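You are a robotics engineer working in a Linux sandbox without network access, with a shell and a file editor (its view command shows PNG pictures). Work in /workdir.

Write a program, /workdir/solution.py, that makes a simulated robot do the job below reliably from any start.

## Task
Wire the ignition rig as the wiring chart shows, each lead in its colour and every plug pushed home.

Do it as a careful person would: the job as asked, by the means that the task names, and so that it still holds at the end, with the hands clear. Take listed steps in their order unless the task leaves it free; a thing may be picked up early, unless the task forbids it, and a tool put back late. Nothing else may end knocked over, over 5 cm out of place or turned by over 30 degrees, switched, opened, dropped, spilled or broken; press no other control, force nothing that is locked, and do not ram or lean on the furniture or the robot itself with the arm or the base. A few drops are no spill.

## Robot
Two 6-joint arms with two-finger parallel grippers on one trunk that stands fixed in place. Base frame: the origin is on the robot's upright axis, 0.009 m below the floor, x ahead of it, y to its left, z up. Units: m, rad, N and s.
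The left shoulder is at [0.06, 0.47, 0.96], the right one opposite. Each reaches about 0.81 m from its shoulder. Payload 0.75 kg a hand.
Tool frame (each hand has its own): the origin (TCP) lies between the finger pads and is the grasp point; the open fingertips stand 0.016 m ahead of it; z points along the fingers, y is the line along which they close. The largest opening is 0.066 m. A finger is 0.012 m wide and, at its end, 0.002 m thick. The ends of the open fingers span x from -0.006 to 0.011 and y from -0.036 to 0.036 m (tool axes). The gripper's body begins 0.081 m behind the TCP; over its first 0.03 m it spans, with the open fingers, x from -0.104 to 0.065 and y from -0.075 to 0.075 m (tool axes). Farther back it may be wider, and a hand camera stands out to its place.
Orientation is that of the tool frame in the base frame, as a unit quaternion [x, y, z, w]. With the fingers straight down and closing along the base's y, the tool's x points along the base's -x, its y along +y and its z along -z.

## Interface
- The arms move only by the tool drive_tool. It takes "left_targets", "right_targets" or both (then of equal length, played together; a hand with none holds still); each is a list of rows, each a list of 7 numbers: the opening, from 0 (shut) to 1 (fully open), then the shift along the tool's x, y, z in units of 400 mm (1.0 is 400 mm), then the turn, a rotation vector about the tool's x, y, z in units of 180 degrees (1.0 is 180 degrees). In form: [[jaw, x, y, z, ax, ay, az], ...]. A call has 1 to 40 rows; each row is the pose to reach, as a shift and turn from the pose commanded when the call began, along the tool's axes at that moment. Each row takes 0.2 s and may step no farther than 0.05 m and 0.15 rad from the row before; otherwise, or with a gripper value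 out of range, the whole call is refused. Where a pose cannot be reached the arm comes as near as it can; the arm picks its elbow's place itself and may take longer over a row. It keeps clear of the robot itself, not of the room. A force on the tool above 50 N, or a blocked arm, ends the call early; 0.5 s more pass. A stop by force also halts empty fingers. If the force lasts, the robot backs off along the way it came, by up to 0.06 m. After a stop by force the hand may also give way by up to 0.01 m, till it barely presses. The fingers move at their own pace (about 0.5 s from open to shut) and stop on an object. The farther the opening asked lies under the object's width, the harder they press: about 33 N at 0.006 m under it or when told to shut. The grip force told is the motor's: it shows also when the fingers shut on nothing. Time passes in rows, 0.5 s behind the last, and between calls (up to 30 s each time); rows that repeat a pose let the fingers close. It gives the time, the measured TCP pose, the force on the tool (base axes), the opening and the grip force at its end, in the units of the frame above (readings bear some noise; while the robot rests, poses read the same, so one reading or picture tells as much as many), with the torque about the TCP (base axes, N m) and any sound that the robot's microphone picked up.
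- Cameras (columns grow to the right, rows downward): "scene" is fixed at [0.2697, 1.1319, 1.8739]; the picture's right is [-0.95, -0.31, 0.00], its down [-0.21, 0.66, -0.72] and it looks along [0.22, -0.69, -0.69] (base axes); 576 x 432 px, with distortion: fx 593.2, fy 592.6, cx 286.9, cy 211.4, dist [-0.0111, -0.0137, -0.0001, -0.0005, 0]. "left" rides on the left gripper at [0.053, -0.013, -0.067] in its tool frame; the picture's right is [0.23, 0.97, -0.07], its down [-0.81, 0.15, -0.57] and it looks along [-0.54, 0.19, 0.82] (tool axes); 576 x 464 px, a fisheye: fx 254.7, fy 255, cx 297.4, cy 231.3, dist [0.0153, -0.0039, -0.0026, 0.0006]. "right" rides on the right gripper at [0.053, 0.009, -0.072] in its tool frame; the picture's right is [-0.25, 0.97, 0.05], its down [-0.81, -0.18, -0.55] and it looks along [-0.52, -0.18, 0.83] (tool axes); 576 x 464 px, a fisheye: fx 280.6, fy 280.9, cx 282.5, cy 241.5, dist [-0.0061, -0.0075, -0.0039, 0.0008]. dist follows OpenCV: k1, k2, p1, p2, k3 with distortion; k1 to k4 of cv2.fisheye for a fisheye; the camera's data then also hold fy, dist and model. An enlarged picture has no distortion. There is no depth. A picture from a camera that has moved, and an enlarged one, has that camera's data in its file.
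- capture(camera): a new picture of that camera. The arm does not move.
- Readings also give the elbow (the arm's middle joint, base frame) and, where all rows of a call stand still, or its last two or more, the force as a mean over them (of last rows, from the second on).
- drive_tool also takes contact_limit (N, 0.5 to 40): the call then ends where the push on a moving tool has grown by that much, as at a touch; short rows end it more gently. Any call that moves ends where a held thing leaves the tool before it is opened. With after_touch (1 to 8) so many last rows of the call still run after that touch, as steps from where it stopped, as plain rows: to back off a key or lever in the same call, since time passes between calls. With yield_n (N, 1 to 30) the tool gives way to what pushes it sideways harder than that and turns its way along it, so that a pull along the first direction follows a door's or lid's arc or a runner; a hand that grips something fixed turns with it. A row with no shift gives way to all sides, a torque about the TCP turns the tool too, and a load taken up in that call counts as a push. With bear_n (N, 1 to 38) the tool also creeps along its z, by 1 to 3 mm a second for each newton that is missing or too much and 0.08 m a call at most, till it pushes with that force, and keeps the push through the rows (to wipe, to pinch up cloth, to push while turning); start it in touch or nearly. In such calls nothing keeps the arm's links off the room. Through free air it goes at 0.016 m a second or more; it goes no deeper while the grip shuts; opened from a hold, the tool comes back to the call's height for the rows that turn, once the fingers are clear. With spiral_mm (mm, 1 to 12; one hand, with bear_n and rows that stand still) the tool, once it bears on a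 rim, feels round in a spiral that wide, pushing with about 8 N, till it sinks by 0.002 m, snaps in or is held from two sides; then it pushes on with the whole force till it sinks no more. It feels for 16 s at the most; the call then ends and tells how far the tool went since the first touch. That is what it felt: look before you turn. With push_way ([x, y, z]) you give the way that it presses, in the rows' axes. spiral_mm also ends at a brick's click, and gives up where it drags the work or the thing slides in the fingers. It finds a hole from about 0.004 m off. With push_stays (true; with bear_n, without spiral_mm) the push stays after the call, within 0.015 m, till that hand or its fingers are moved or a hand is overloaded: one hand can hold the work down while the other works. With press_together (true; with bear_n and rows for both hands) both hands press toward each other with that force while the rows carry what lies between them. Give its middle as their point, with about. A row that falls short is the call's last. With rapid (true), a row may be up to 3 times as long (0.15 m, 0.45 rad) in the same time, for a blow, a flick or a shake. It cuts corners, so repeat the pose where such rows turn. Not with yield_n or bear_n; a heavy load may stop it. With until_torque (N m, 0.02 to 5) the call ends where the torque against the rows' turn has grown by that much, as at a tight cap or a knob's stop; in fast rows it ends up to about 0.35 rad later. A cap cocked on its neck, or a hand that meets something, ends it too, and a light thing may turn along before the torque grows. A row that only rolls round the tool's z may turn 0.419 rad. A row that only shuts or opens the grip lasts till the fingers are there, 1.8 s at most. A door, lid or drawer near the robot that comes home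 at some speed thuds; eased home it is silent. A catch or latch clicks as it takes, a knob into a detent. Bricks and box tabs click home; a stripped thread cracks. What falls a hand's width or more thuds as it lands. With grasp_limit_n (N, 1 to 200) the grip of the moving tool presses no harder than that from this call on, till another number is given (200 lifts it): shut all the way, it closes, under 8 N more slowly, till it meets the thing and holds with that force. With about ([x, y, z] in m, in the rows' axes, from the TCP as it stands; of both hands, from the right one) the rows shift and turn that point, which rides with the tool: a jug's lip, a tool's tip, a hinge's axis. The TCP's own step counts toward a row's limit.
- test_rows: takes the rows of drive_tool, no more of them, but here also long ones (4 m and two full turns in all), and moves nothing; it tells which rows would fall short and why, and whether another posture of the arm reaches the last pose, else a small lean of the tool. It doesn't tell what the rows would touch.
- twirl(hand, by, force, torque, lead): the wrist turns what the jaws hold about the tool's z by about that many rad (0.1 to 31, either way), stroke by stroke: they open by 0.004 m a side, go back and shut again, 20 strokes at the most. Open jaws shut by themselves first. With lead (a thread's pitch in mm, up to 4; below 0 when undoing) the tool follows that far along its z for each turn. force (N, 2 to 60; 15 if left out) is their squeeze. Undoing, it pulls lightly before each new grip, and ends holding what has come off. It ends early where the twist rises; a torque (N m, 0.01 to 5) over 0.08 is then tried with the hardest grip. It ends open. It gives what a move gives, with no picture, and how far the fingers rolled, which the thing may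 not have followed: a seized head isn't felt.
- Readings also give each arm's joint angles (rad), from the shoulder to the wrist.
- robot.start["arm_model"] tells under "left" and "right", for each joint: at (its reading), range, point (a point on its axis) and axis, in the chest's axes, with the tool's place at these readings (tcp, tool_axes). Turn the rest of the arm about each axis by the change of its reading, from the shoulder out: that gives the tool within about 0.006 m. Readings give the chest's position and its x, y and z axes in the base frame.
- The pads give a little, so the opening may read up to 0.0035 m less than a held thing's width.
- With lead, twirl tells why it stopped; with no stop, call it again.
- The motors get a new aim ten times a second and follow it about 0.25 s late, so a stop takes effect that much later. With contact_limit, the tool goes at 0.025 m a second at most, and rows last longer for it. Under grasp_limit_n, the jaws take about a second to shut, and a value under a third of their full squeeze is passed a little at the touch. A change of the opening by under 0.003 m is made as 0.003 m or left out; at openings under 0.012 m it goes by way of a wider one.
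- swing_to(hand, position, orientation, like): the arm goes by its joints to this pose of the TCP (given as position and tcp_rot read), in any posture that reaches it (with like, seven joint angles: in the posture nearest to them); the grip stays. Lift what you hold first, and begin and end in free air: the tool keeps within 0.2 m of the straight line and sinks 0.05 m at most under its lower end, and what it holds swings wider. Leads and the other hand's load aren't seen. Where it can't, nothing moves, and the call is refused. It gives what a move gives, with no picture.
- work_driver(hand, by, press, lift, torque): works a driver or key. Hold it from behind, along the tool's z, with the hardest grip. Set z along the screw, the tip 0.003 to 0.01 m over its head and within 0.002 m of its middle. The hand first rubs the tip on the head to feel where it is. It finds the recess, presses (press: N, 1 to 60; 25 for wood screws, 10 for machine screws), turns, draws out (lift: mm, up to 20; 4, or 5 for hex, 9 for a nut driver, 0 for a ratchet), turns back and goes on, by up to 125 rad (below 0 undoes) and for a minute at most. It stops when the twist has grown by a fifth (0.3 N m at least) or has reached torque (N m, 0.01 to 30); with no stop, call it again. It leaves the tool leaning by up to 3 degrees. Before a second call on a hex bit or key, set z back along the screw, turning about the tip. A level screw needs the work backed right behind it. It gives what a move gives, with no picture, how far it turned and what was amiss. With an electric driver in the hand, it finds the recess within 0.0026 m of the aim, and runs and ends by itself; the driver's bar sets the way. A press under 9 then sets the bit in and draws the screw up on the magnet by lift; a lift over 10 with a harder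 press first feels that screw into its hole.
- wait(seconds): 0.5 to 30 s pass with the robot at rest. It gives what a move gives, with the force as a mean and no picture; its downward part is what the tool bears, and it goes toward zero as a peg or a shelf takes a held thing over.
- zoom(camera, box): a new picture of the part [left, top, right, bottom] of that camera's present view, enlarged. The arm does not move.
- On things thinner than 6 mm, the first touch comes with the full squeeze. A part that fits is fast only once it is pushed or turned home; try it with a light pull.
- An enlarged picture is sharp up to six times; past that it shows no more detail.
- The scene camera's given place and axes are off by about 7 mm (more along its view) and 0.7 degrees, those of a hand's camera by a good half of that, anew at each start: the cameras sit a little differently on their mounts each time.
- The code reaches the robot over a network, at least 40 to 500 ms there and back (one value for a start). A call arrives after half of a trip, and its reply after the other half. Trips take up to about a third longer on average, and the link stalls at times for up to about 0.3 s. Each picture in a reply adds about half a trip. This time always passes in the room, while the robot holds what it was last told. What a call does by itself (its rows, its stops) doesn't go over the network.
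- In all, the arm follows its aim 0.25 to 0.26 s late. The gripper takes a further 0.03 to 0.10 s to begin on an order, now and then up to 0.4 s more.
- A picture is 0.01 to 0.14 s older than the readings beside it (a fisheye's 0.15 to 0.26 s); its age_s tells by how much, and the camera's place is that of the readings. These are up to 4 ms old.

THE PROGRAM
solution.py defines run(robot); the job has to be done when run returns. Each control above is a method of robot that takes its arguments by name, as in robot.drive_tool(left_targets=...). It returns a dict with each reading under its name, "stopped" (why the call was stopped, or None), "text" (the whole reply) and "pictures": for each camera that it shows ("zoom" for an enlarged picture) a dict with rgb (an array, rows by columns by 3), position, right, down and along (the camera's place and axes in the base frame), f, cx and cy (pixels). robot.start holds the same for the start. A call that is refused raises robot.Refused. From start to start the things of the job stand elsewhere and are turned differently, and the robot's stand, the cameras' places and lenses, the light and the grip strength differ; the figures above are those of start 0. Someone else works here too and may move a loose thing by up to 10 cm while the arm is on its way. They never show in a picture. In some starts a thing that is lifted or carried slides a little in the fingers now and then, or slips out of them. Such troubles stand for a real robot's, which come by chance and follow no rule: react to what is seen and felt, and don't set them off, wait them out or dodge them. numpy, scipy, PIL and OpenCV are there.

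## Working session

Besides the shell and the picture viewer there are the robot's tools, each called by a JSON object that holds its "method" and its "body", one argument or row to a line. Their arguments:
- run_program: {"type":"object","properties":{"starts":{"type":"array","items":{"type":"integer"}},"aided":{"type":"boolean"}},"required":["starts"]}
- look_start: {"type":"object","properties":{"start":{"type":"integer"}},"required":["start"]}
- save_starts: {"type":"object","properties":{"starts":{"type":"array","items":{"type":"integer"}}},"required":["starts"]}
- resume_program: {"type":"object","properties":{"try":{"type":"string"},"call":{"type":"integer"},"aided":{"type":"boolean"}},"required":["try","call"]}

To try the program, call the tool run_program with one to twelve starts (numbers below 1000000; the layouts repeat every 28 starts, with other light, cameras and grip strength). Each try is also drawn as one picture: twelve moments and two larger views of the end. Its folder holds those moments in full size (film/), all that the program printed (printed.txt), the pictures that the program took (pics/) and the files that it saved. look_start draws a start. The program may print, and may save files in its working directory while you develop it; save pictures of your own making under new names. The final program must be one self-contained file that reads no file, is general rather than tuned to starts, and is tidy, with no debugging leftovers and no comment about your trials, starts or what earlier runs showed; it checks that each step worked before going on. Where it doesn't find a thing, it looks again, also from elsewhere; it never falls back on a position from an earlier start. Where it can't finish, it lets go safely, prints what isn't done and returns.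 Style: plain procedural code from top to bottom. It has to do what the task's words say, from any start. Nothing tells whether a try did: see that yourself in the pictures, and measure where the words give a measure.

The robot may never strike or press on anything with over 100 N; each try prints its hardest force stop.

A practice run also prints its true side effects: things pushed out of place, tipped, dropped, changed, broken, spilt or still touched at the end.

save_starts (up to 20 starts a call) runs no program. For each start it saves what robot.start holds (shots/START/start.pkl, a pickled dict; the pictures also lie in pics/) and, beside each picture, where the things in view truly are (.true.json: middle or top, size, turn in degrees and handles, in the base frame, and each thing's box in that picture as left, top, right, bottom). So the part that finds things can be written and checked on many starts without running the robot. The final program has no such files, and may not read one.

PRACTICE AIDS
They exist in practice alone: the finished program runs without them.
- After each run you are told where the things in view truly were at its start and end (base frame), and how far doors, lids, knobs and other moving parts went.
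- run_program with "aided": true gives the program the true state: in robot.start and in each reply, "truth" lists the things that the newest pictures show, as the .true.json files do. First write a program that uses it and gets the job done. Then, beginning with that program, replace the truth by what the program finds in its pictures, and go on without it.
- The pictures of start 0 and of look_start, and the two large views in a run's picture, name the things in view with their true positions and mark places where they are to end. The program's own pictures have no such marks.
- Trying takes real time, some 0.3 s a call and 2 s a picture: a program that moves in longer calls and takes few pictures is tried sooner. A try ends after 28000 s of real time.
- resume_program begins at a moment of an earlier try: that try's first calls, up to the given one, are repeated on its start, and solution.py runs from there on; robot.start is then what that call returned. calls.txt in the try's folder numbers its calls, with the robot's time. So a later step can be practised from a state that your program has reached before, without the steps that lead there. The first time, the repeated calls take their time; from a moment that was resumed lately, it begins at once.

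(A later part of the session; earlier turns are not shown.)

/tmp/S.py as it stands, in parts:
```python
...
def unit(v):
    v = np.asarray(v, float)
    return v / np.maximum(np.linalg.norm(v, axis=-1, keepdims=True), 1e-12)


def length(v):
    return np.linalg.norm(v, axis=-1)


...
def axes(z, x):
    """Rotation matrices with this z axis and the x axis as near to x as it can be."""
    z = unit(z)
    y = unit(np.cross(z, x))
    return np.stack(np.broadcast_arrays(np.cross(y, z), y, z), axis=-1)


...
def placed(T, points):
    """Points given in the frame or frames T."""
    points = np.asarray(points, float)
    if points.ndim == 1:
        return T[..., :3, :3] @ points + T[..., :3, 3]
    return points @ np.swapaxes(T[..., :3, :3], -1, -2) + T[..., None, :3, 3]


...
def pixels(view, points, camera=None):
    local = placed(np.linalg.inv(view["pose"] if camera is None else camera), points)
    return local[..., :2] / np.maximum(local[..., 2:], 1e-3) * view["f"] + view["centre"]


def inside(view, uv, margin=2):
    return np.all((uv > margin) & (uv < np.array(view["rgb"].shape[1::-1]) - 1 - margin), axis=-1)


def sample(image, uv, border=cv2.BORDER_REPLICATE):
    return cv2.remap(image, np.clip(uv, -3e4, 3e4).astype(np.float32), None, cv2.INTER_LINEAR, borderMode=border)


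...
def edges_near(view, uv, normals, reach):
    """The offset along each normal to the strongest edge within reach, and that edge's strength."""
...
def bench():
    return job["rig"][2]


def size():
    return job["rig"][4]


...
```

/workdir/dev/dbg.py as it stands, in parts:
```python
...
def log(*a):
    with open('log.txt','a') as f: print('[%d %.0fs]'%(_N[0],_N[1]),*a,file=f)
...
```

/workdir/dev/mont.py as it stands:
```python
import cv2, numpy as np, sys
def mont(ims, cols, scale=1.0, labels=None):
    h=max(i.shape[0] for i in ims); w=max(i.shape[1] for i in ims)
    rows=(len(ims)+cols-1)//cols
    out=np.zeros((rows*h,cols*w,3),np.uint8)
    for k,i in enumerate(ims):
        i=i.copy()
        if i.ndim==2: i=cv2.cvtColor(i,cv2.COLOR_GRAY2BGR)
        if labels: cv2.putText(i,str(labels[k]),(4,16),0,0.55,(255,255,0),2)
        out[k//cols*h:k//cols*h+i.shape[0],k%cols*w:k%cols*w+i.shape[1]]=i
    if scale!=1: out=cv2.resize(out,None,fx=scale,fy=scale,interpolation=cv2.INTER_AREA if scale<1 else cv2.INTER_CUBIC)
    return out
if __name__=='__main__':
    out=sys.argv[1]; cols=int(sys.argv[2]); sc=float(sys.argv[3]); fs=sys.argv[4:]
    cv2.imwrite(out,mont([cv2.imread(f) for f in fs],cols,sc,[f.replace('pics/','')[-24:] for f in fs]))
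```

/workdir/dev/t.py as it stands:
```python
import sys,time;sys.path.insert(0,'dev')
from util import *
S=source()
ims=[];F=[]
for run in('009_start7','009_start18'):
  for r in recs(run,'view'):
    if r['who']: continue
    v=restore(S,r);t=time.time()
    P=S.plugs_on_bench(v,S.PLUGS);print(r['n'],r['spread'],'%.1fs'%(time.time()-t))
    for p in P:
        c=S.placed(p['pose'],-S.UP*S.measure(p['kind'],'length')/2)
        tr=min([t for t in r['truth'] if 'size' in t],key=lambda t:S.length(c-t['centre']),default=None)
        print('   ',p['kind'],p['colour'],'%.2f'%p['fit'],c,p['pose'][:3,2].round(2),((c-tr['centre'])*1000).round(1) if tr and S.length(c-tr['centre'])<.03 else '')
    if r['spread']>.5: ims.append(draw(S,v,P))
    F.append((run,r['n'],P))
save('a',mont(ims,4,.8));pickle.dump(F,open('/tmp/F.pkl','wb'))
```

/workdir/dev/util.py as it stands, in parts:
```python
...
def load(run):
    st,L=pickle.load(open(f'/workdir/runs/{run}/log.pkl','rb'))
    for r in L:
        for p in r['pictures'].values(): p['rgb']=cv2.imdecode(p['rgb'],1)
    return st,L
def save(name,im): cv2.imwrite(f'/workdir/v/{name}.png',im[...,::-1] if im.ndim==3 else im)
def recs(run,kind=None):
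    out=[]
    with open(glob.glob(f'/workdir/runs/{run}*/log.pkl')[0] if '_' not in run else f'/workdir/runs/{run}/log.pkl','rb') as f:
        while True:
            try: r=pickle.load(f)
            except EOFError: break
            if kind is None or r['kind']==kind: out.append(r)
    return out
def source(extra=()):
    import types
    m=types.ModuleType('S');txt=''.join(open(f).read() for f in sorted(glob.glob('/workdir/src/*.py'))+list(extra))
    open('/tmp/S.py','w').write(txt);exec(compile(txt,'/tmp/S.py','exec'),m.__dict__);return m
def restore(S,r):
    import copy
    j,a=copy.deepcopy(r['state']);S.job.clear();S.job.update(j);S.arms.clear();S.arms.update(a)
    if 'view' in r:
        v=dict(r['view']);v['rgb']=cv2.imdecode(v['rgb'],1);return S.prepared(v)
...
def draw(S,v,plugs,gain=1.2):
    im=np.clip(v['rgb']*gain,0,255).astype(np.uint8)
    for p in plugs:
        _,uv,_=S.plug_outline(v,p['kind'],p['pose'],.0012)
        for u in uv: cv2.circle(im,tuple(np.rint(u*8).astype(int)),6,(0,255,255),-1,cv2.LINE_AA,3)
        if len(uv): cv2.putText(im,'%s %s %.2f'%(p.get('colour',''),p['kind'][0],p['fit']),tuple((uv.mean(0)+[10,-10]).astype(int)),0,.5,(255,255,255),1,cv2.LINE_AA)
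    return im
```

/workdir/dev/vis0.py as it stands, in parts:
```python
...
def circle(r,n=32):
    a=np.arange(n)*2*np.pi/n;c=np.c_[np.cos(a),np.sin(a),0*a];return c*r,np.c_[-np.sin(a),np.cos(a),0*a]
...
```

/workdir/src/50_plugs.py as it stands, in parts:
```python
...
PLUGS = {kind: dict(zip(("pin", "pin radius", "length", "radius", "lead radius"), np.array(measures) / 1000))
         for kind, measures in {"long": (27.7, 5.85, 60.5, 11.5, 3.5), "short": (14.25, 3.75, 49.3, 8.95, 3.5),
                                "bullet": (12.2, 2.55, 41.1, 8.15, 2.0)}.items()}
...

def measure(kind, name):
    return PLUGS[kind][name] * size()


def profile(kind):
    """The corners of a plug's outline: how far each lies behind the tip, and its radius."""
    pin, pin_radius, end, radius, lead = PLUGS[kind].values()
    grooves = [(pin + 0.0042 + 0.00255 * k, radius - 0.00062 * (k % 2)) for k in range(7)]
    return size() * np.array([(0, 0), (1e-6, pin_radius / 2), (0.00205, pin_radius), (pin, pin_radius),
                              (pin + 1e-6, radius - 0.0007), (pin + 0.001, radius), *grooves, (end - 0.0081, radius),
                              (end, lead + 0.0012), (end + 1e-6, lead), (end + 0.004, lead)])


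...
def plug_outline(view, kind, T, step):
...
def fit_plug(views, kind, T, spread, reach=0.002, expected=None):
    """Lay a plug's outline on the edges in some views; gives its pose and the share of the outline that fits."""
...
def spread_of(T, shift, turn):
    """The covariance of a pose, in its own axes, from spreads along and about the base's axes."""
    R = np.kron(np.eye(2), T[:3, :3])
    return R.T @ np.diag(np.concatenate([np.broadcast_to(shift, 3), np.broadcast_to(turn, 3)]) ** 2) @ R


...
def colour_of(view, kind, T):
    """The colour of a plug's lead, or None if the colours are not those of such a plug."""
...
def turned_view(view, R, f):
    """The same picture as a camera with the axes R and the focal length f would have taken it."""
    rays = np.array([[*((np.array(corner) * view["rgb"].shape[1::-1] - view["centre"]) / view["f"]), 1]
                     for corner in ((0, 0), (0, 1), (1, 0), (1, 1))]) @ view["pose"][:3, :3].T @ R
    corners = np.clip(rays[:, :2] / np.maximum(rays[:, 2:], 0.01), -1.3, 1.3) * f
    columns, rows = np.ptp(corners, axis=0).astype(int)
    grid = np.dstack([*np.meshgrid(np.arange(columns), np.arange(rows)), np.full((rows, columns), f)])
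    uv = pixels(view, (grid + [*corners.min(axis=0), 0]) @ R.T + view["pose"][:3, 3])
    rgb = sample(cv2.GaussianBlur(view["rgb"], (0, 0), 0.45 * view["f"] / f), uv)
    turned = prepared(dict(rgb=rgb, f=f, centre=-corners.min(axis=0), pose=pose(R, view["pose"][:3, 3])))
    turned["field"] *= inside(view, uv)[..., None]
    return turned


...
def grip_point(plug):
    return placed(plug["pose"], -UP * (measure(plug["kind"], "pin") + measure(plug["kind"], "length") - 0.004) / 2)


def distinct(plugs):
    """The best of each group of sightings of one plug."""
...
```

View /workdir/v/a.png

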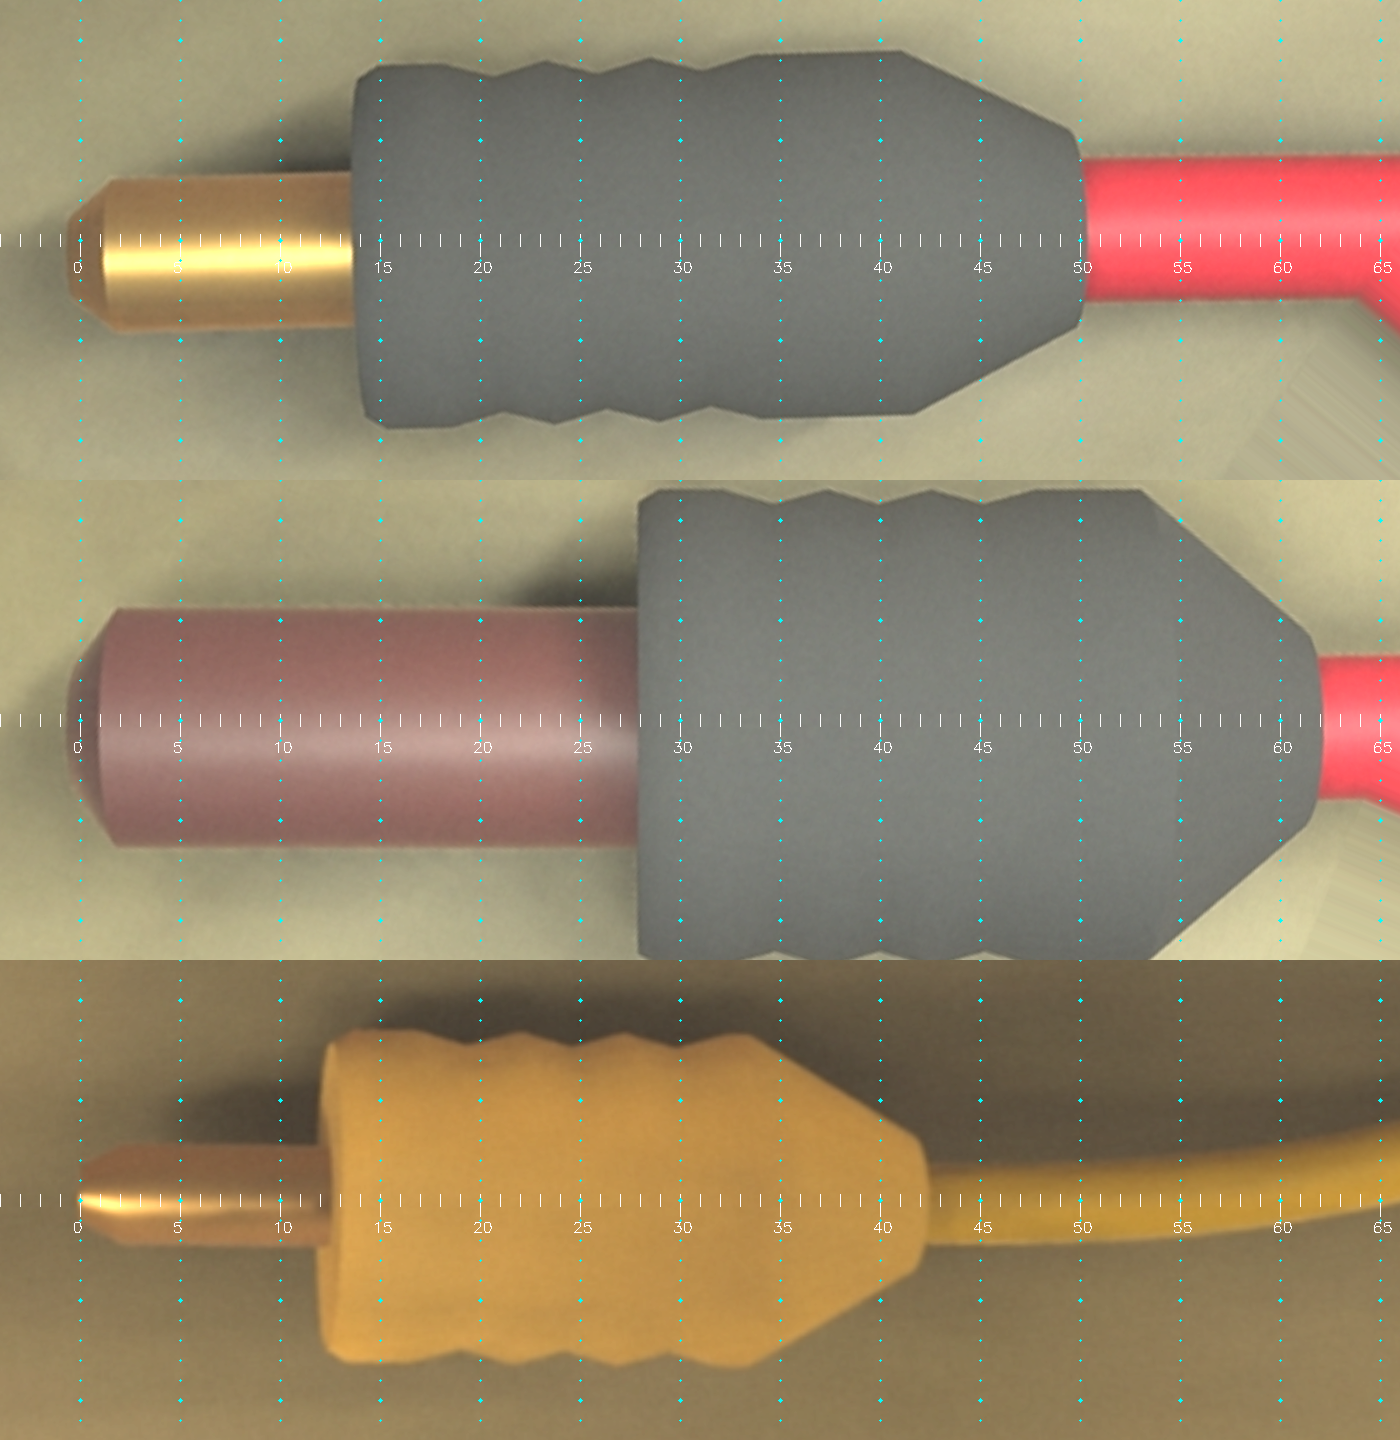

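```bash
cd /workdir && python3 - <<'EOF'
import re
p='src/50_plugs.py';s=open(p).read()
s=s.replace("""    columns, rows = np.ptp(corners, axis=0).astype(int)
""","""    columns, rows = np.maximum(np.ptp(corners, axis=0).astype(int), 100)
""")
open(p,'w').write(s)
EOF
python3 dev/t.py > /tmp/o.txt; grep -A100 '^43' /tmp/o.txt | tail -n +12
cat > dev/t2.py <<'EOF'
import sys,time;sys.path.insert(0,'dev')
from util import *
S=source()
F=pickle.load(open('/tmp/F.pkl','rb'))
R={(run,r['n']):r for run in('009_start7','009_start18') for r in recs(run,'view')}
ims=[]
for kind in S.PLUGS:
    im=np.full((330,1500,3),255,np.uint8)
    for run,n,P in F:
        r=R[run,n]
        if r['spread']>.5: continue
        v=restore(S,r)
        for p in P:
            if p['kind']!=kind: continue
            T=p['pose'];pts,uv,nm=S.plug_outline(v,kind,T,.0002);off,st=S.edges_near(v,uv,nm,4)
            rho=S.length(pts[:,:2]);out=np.c_[S.unit(pts[:,:2]),0*rho]
            jr=np.sum((S.pixels(v,S.placed(T,pts+out*1e-6))-uv)*nm,1)/1e-6;js=np.sum((S.pixels(v,S.placed(T,pts-S.UP*1e-6))-uv)*nm,1)/1e-6
            k=off/(jr**2+js**2);X=(-pts[:,2]+k*js*4)/S.size();Y=(rho+k*jr*4)/S.size()
            for x,y in zip(X[st>5],Y[st>5]): cv2.circle(im,(int(x*22000+40),int(310-y*22000)),1,(255,0,0) if run[-1]=='7' else (0,0,255),-1)
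    pr=S.profile(kind)/S.size();cv2.polylines(im,[np.c_[pr[:,0]*22000+40,310-pr[:,1]*22000].astype(np.int32)],False,(0,160,0),1);ims.append(im)
save('b',np.vstack(ims))
EOF
python3 dev/t2.py
```

```text
    short red 0.64 [ 0.5727 -0.2263  0.7565] [-0.46  0.89 -0.  ] [-7.3  3.7  3.5]
51 0.28 0.4s
55 0.28 0.4s
59 0.28 0.5s
66 0.28 0.4s
    long red 0.79 [ 0.5117 -0.2753  0.7581] [ 0.27  0.96 -0.  ] [-6.3  2.7  2.1]
71 0.28 0.4s
    long red 0.68 [ 0.5115 -0.2757  0.7583] [ 0.27  0.96 -0.01] [-6.5  2.3  2.3]
74 0.28 0.4s
    long red 0.80 [ 0.5115 -0.2765  0.7584] [ 0.27  0.96 -0.01] [-6.5  1.5  2.4]
79 0.7 3.0s
    short red 0.84 [0.5124 0.3593 0.756 ] [ 0.03 -1.    0.  ] [-3.6 -0.7  3. ]
    long red 0.75 [0.4586 0.3444 0.7593] [ 0.72 -0.69  0.02] [-3.4 -0.6  3.3]
81 0.7 2.4s
    long red 0.88 [0.4559 0.3445 0.7605] [ 0.72 -0.7  -0.02] [-6.1 -0.5  4.5]
    short red 0.77 [0.4149 0.3101 0.756 ] [ 0.78 -0.63 -0.01] [-6.1  0.1  3. ]
83 0.7 2.2s
    short blue 0.89 [0.2453 0.1545 0.7558] [-0.76  0.65  0.01] [-3.7  0.5  2.8]
    short blue 0.89 [ 0.3383 -0.1038  0.7558] [ 0.03 -1.    0.01] [-5.7  1.2  2.8]
86 0.28 0.4s
    short red 0.81 [0.5123 0.3586 0.7552] [ 0.03 -1.    0.01] [-3.7 -1.4  2.2]
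91 0.28 0.4s
    short red 0.80 [0.5122 0.3588 0.7551] [ 0.02 -1.    0.  ] [-3.8 -1.2  2.1]
94 0.28 0.4s
101 0.28 0.3s
104 0.28 0.4s
    long red 0.72 [0.5508 0.3417 0.7601] [-0.06 -1.   -0.01] [-4.2 -0.3  4.1]
```

View /workdir/v/b.png

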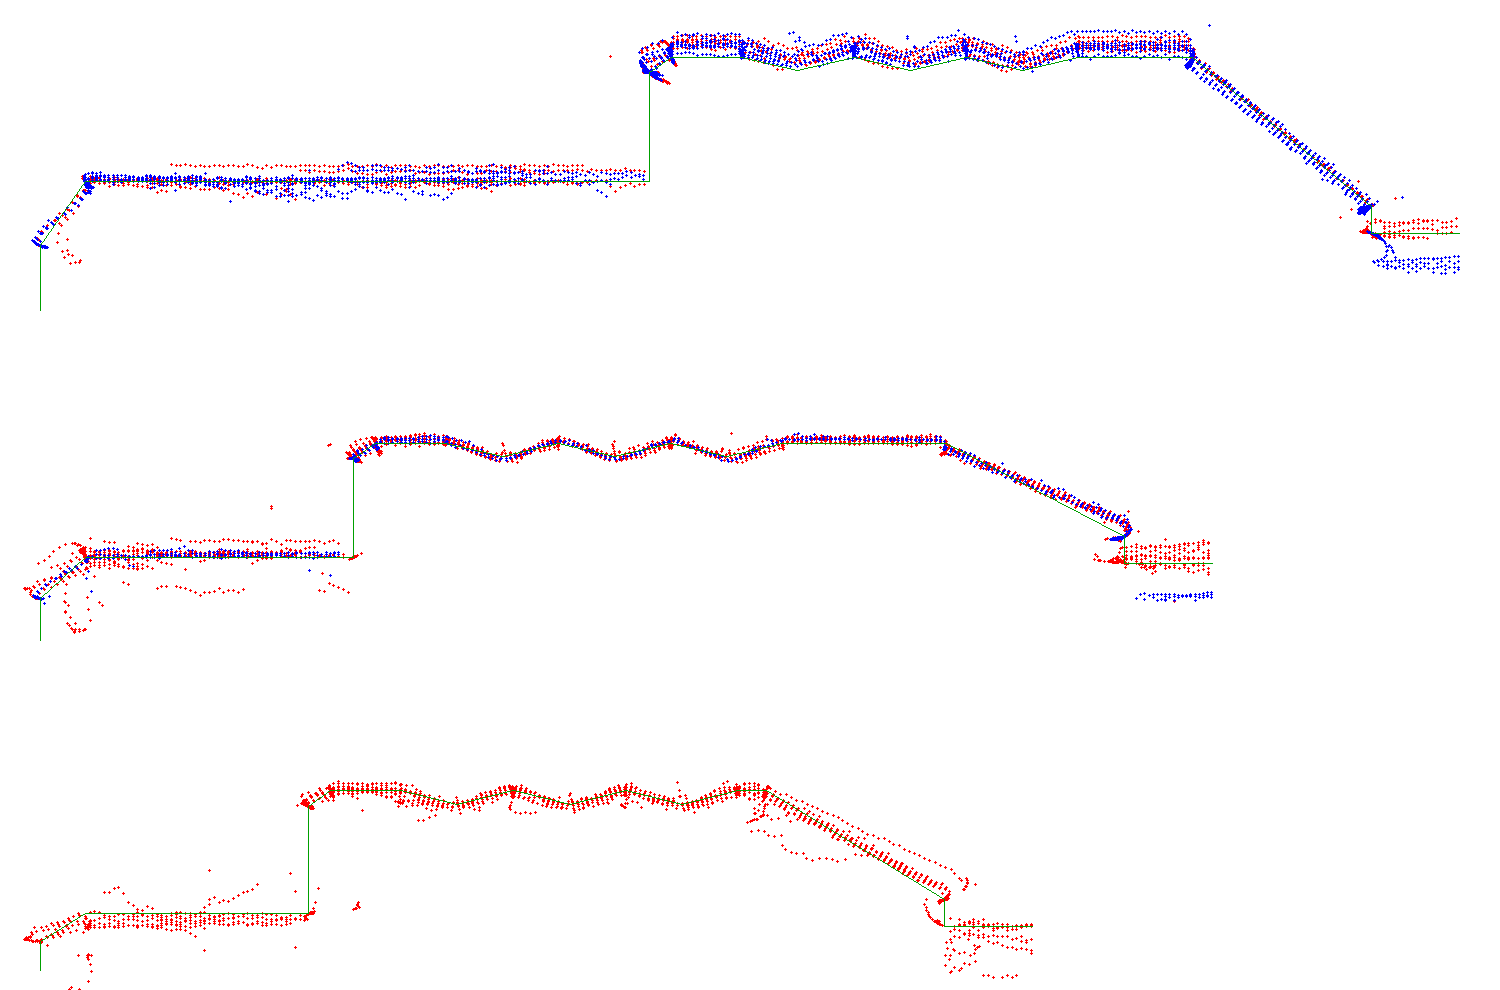

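View /workdir/v/a.png

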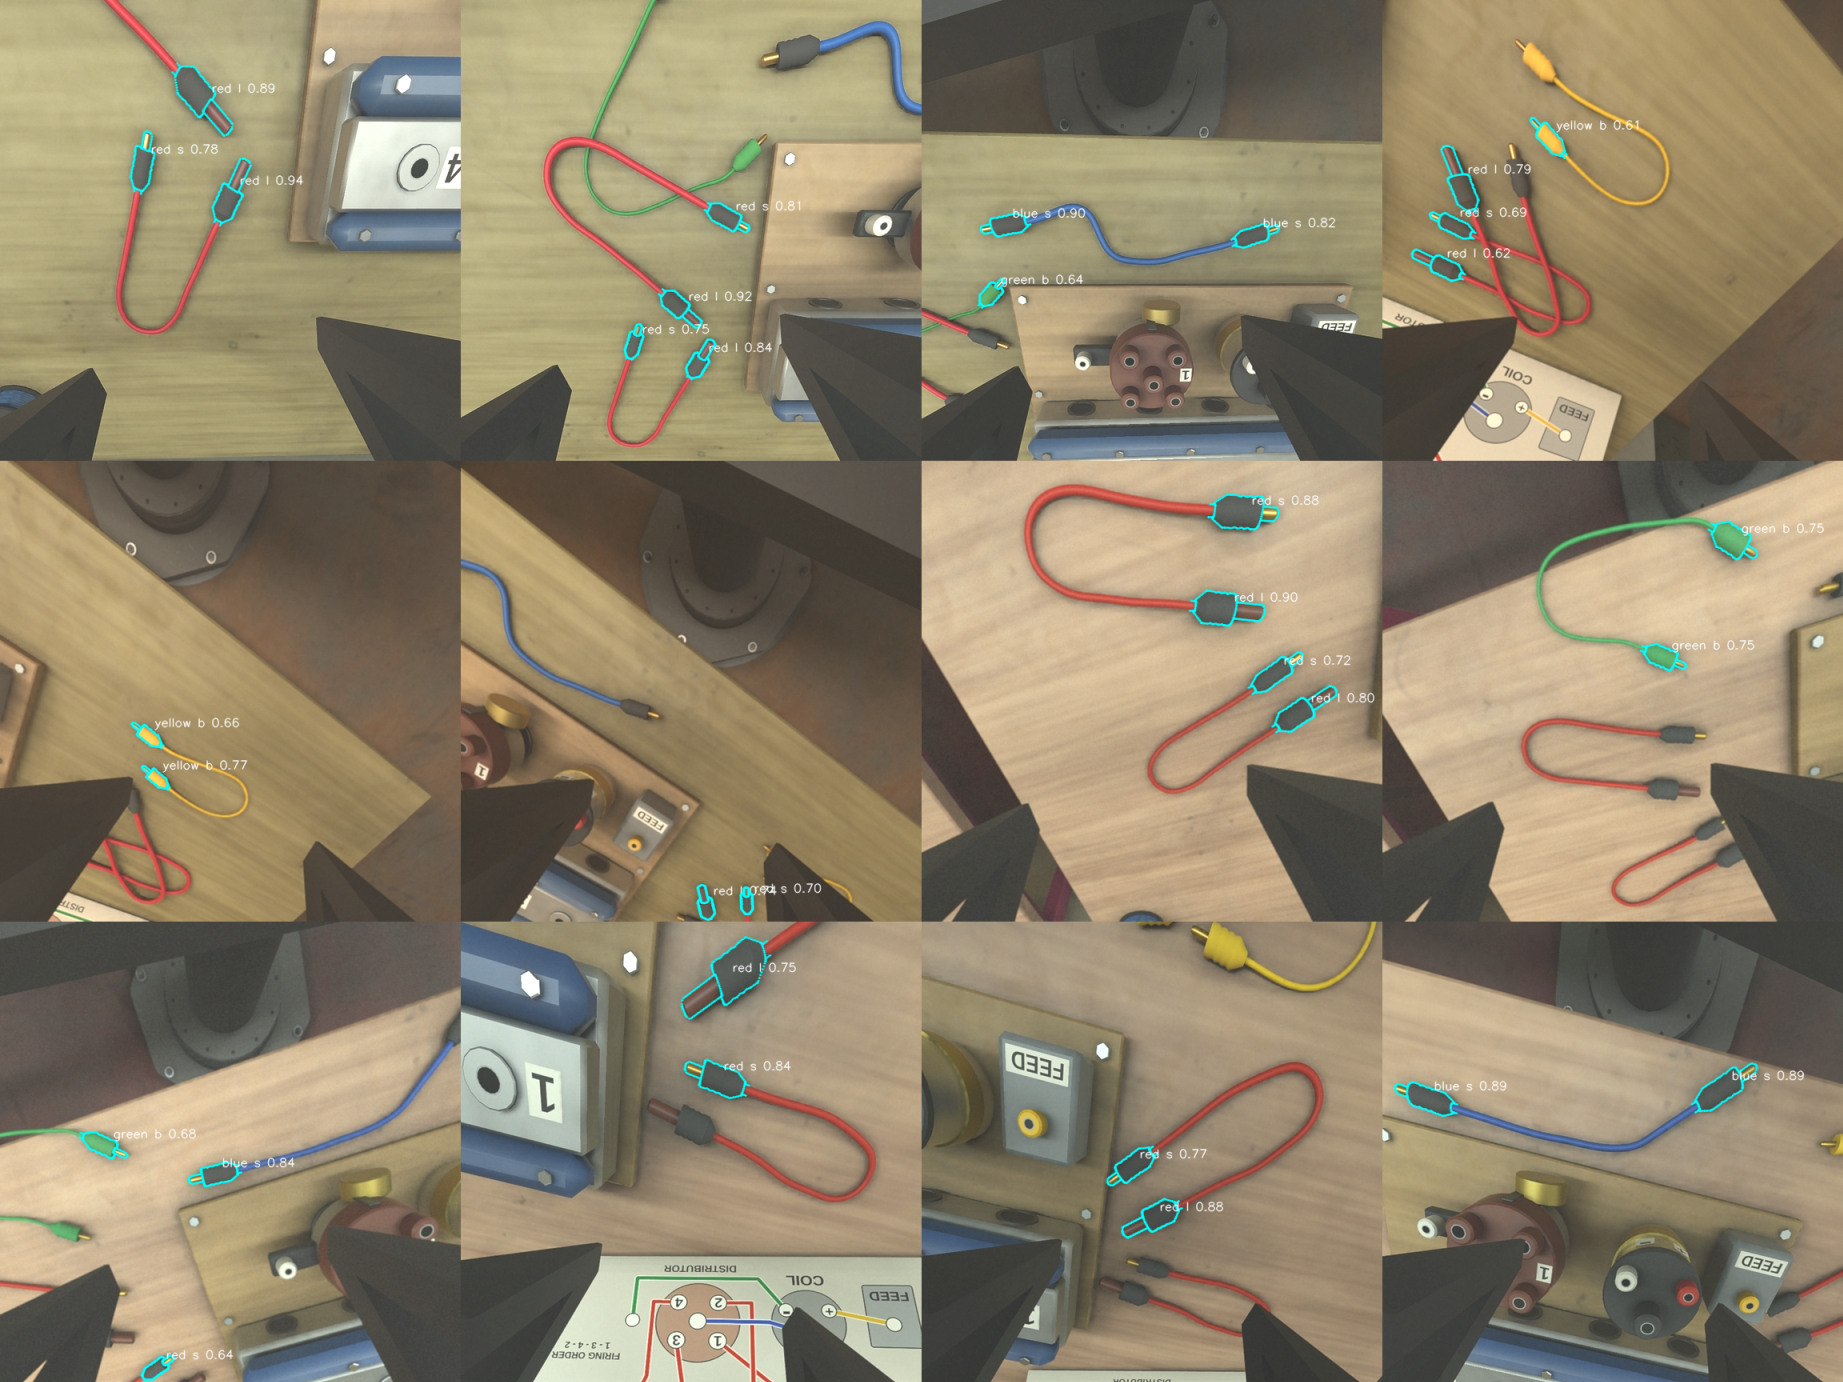

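```bash
cd /workdir && python3 - <<'EOF'
p='src/50_plugs.py';s=open(p).read()
a=s.index('PLUGS =');b=s.index('TINTS')
s=s[:a]+'''PLUGS = {kind: dict(zip(("pin", "pin radius", "length", "radius", "end radius"), np.array(measures) / 1000))
         for kind, measures in {"long": (27.65, 5.87, 60.45, 11.65, 4.75), "short": (14.25, 3.77, 49.3, 9.0, 4.8),
                                "bullet": (12.2, 2.5, 41.1, 8.15, 3.25)}.items()}
'''+s[b:]
s=s.replace("pin, pin_radius, end, radius, lead = PLUGS","pin, pin_radius, end, radius, end_radius = PLUGS").replace("(end, lead + 0.0012), (end + 1e-6, lead), (end + 0.004, lead)])","(end, end_radius), (end + 1e-6, end_radius - 0.0013), (end + 1e-5, end_radius - 0.0013)])")
open(p,'w').write(s)
EOF
cat > dev/t3.py <<'EOF'
import sys,time;sys.path.insert(0,'dev')
from util import *
S=source()
F=pickle.load(open('/tmp/F.pkl','rb'))
for run in('009_start7','009_start18'):
  R=[r for r in recs(run,'view') if not r['who']];restore(S,R[0])
  known=S.distinct([p for a,n,P in F if a==run for p in P])
  for r in R:
    v=restore(S,r);P=[P for a,n,P in F if a==run and n==r['n']][0]
    eye=v['pose'][:3,3];flat=S.turned_view(v,S.axes(-S.UP,v['pose'][:3,0]),(eye[2]-S.bench())/.0015)
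    for k in known:
        g=S.grip_point(k);uv=S.pixels(v,g)
        if not S.inside(v,uv,20) or any(S.length(S.grip_point(p)-g)<.01 for p in P): continue
        kind=k['kind'];T,fit=S.fit_plug([v],kind,k['pose'],S.spread_of(k['pose'],.004,.05))
        def t(b):
            rgb=S.sample(v["smooth"],S.pixels(v,S.placed(T,-S.UP*np.reshape(b,(-1,1))))[None])[0];return np.median(-np.diff(np.log(rgb+3),axis=1),axis=0).round(2)
        end=S.measure(kind,'length')
        print(r['n'],kind,k['colour'],uv.round(),'obl %.2f'%(S.length((g-eye)[:2])/(eye-g)[2]),'fit %.2f'%fit,S.colour_of(v,kind,T),S.colour_of(flat,kind,T),t(np.linspace(S.measure(kind,"pin")+0.005,end-0.008,7)),t(end+np.linspace(.004,.011,5)))
EOF
python3 dev/t3.py
```

```text
48 short blue [418.  65.] obl 0.37 fit 0.74 blue blue [-0.01  0.05] [-0.37 -0.37]
48 bullet green [354. 195.] obl 0.18 fit 0.26 green green [-0.53  0.51] [-0.55  0.49]
50 short red [ 80. 423.] obl 0.60 fit 0.51 red red [-0.02  0.05] [ 0.83 -0.05]
50 long red [ 46. 508.] obl 0.89 fit 0.17 red red [0.03 0.07] [ 0.86 -0.05]
79 bullet yellow [195.  79.] obl 0.34 fit 0.49 yellow yellow [0.26 0.82] [0.24 0.97]
79 short red [169. 221.] obl 0.35 fit 0.53 red red [0.08 0.12] [0.91 0.02]
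81 short red [165. 424.] obl 0.61 fit 0.21 red red [0.08 0.12] [0.96 0.03]
81 long red [112. 435.] obl 0.77 fit 0.08 None None [0.1  0.13] [0.09 0.13]
81 short red [102. 461.] obl 0.87 fit 0.01 None None [0.09 0.14] [0.1  0.14]
81 long red [ 90. 495.] obl 1.02 fit 0.02 red red [0.08 0.12] [0.79 0.06]
83 bullet yellow [394. 492.] obl 0.62 fit 0.16 None None [0.1  0.14] [0.1  0.14]
83 bullet yellow [392. 532.] obl 0.76 fit 0.20 None None [0.1  0.13] [0.08 0.11]
83 short blue [219. 310.] obl 0.26 fit 0.68 blue blue [0.08 0.12] [-0.23 -0.28]
94 long red [311. 406.] obl 0.72 fit 0.74 red red [0.07 0.12] [0.87 0.01]
45 long red [350. 412.] obl 0.48 fit 0.76 red red [-0.04  0.05] [0.77 0.13]
45 short red [369. 343.] obl 0.33 fit 0.75 red red [-0.04  0.05] [0.75 0.13]
45 long red [432. 495.] obl 0.87 fit 0.30 red red [-0.03  0.05] [0.68 0.14]
45 short red [408. 461.] obl 0.71 fit 0.57 red red [-0.04  0.05] [0.74 0.15]
47 long red [120. 521.] obl 0.82 fit 0.23 None None [-0.    0.05] [-0.    0.03]
47 short red [123. 463.] obl 0.63 fit 0.11 None None [-0.01  0.06] [0.01 0.04]
47 bullet green [ 80. 386.] obl 0.54 fit 0.32 green green [-0.58  0.43] [-0.35  0.38]
51 short red [278. 220.] obl 0.06 fit 0.99 red red [-0.04  0.04] [0.69 0.12]
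55 long red [ 24. 541.] obl 1.13 fit 0.09 None None [-0.04  0.04] [-0.01  0.07]
55 short red [274. 237.] obl 0.54 fit 0.93 red red [-0.04  0.05] [0.68 0.11]
59 short red [289. 222.] obl 0.56 fit 0.92 red red [-0.04  0.05] [0.77 0.13]
79 long red [291. 256.] obl 0.15 fit 0.95 red red [-0.05  0.04] [0.75 0.12]
81 short red [287. 435.] obl 0.48 fit 0.70 red red [-0.05  0.05] [0.74 0.13]
81 long red [264. 468.] obl 0.60 fit 0.57 red red [-0.05  0.04] [0.72 0.12]
83 long red [516. 523.] obl 0.85 fit 0.33 red red [-0.05  0.05] [0.72 0.13]
83 short red [499. 477.] obl 0.69 fit 0.45 red red [-0.05  0.05] [0.67 0.11]
91 long red [299. 555.] obl 0.94 fit 0.79 red red [-0.05  0.05] [0.65 0.1 ]
94 short red [310. 254.] obl 0.56 fit 0.78 red red [-0.06  0.05] [0.73 0.13]
101 long red [388. 263.] obl 0.52 fit 0.81 red red [-0.05  0.05] [0.64 0.11]
```

```bash
cd /workdir && python3 - <<'EOF'
p='src/50_plugs.py';s=open(p).read()
a=s.index('TINTS =');b=s.index('def measure')
s=s[:a]+'''TINTS = {"black": (0.02, 0.07), "red": (0.75, 0.05), "blue": (-0.3, -0.33), "yellow": (0.22, 0.85),
         "green": (-0.5, 0.5), "wood": (0.13, 0.37)}  # the logarithms of red / green and of green / blue


'''+s[b:]
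open(p,'w').write(s)
EOF
python3 dev/t.py > /tmp/o.txt; python3 dev/t3.py | grep -v None
cat > dev/t4.py <<'EOF'
import sys,time;sys.path.insert(0,'dev')
from util import *
S=source()
F=pickle.load(open('/tmp/F.pkl','rb'));ims=[]
for run in('009_start7','009_start18'):
  R=[r for r in recs(run,'view') if not r['who']];restore(S,R[0])
  known=S.distinct([p for a,n,P in F if a==run for p in P])
  for r in R:
    v=restore(S,r);P=[P for a,n,P in F if a==run and n==r['n']][0]
    for k in known:
        g=S.grip_point(k);uv=S.pixels(v,g)
        if not S.inside(v,uv,20) or any(S.length(S.grip_point(p)-g)<.01 for p in P): continue
        kind=k['kind'];T,fit=S.fit_plug([v],kind,k['pose'],S.spread_of(k['pose'],.004,.05))
        if not S.colour_of(v,kind,T): continue
        z=4500*S.length(g-v['pose'][:3,3])/v['f'];w=dict(v,f=v['f']*z,centre=(v['centre']-uv)*z+200)
        w['rgb']=cv2.warpAffine(v['rgb'],np.c_[np.eye(2)*z,200-uv*z],(400,400),flags=cv2.INTER_CUBIC)
        ims.append(draw(S,w,[dict(kind=kind,pose=T,fit=fit,colour=r['n'])]))
save('a',mont(ims,5,.9))
EOF
python3 dev/t4.py
```

```text
48 short blue [417.  66.] obl 0.37 fit 0.73 blue blue [-0.01  0.05] [-0.37 -0.37]
48 bullet green [354. 195.] obl 0.18 fit 0.26 green green [-0.53  0.51] [-0.56  0.49]
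50 long red [ 47. 507.] obl 0.88 fit 0.15 red red [0.03 0.07] [ 0.87 -0.05]
50 short red [ 80. 423.] obl 0.60 fit 0.54 red red [-0.02  0.05] [ 0.83 -0.05]
79 bullet yellow [195.  79.] obl 0.34 fit 0.47 yellow yellow [0.26 0.82] [0.25 0.97]
79 bullet yellow [209. 175.] obl 0.26 fit 0.57 yellow yellow [0.26 0.9 ] [0.24 0.9 ]
79 short red [169. 220.] obl 0.35 fit 0.53 red red [0.08 0.12] [0.91 0.02]
81 short red [165. 424.] obl 0.61 fit 0.19 red red [0.08 0.12] [0.96 0.03]
81 long red [ 90. 495.] obl 1.02 fit 0.02 red red [0.08 0.12] [0.79 0.06]
83 short blue [220. 311.] obl 0.26 fit 0.68 blue blue [0.08 0.12] [-0.23 -0.28]
45 long red [432. 494.] obl 0.87 fit 0.34 red red [-0.04  0.05] [0.69 0.13]
45 short red [408. 461.] obl 0.71 fit 0.56 red red [-0.04  0.05] [0.74 0.14]
47 bullet green [ 80. 386.] obl 0.54 fit 0.36 green green [-0.58  0.43] [-0.38  0.39]
81 long red [264. 467.] obl 0.60 fit 0.59 red red [-0.05  0.04] [0.72 0.12]
83 long red [515. 522.] obl 0.85 fit 0.34 red red [-0.05  0.04] [0.72 0.12]
83 short red [498. 477.] obl 0.69 fit 0.44 red red [-0.05  0.05] [0.67 0.11]
91 long red [299. 549.] obl 0.93 fit 0.79 red red [-0.05  0.05] [0.65 0.1 ]
94 short red [310. 254.] obl 0.56 fit 0.79 red red [-0.06  0.05] [0.73 0.13]
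104 long red [365. 250.] obl 0.49 fit 0.83 red red [-0.05  0.04] [0.65 0.1 ]
```

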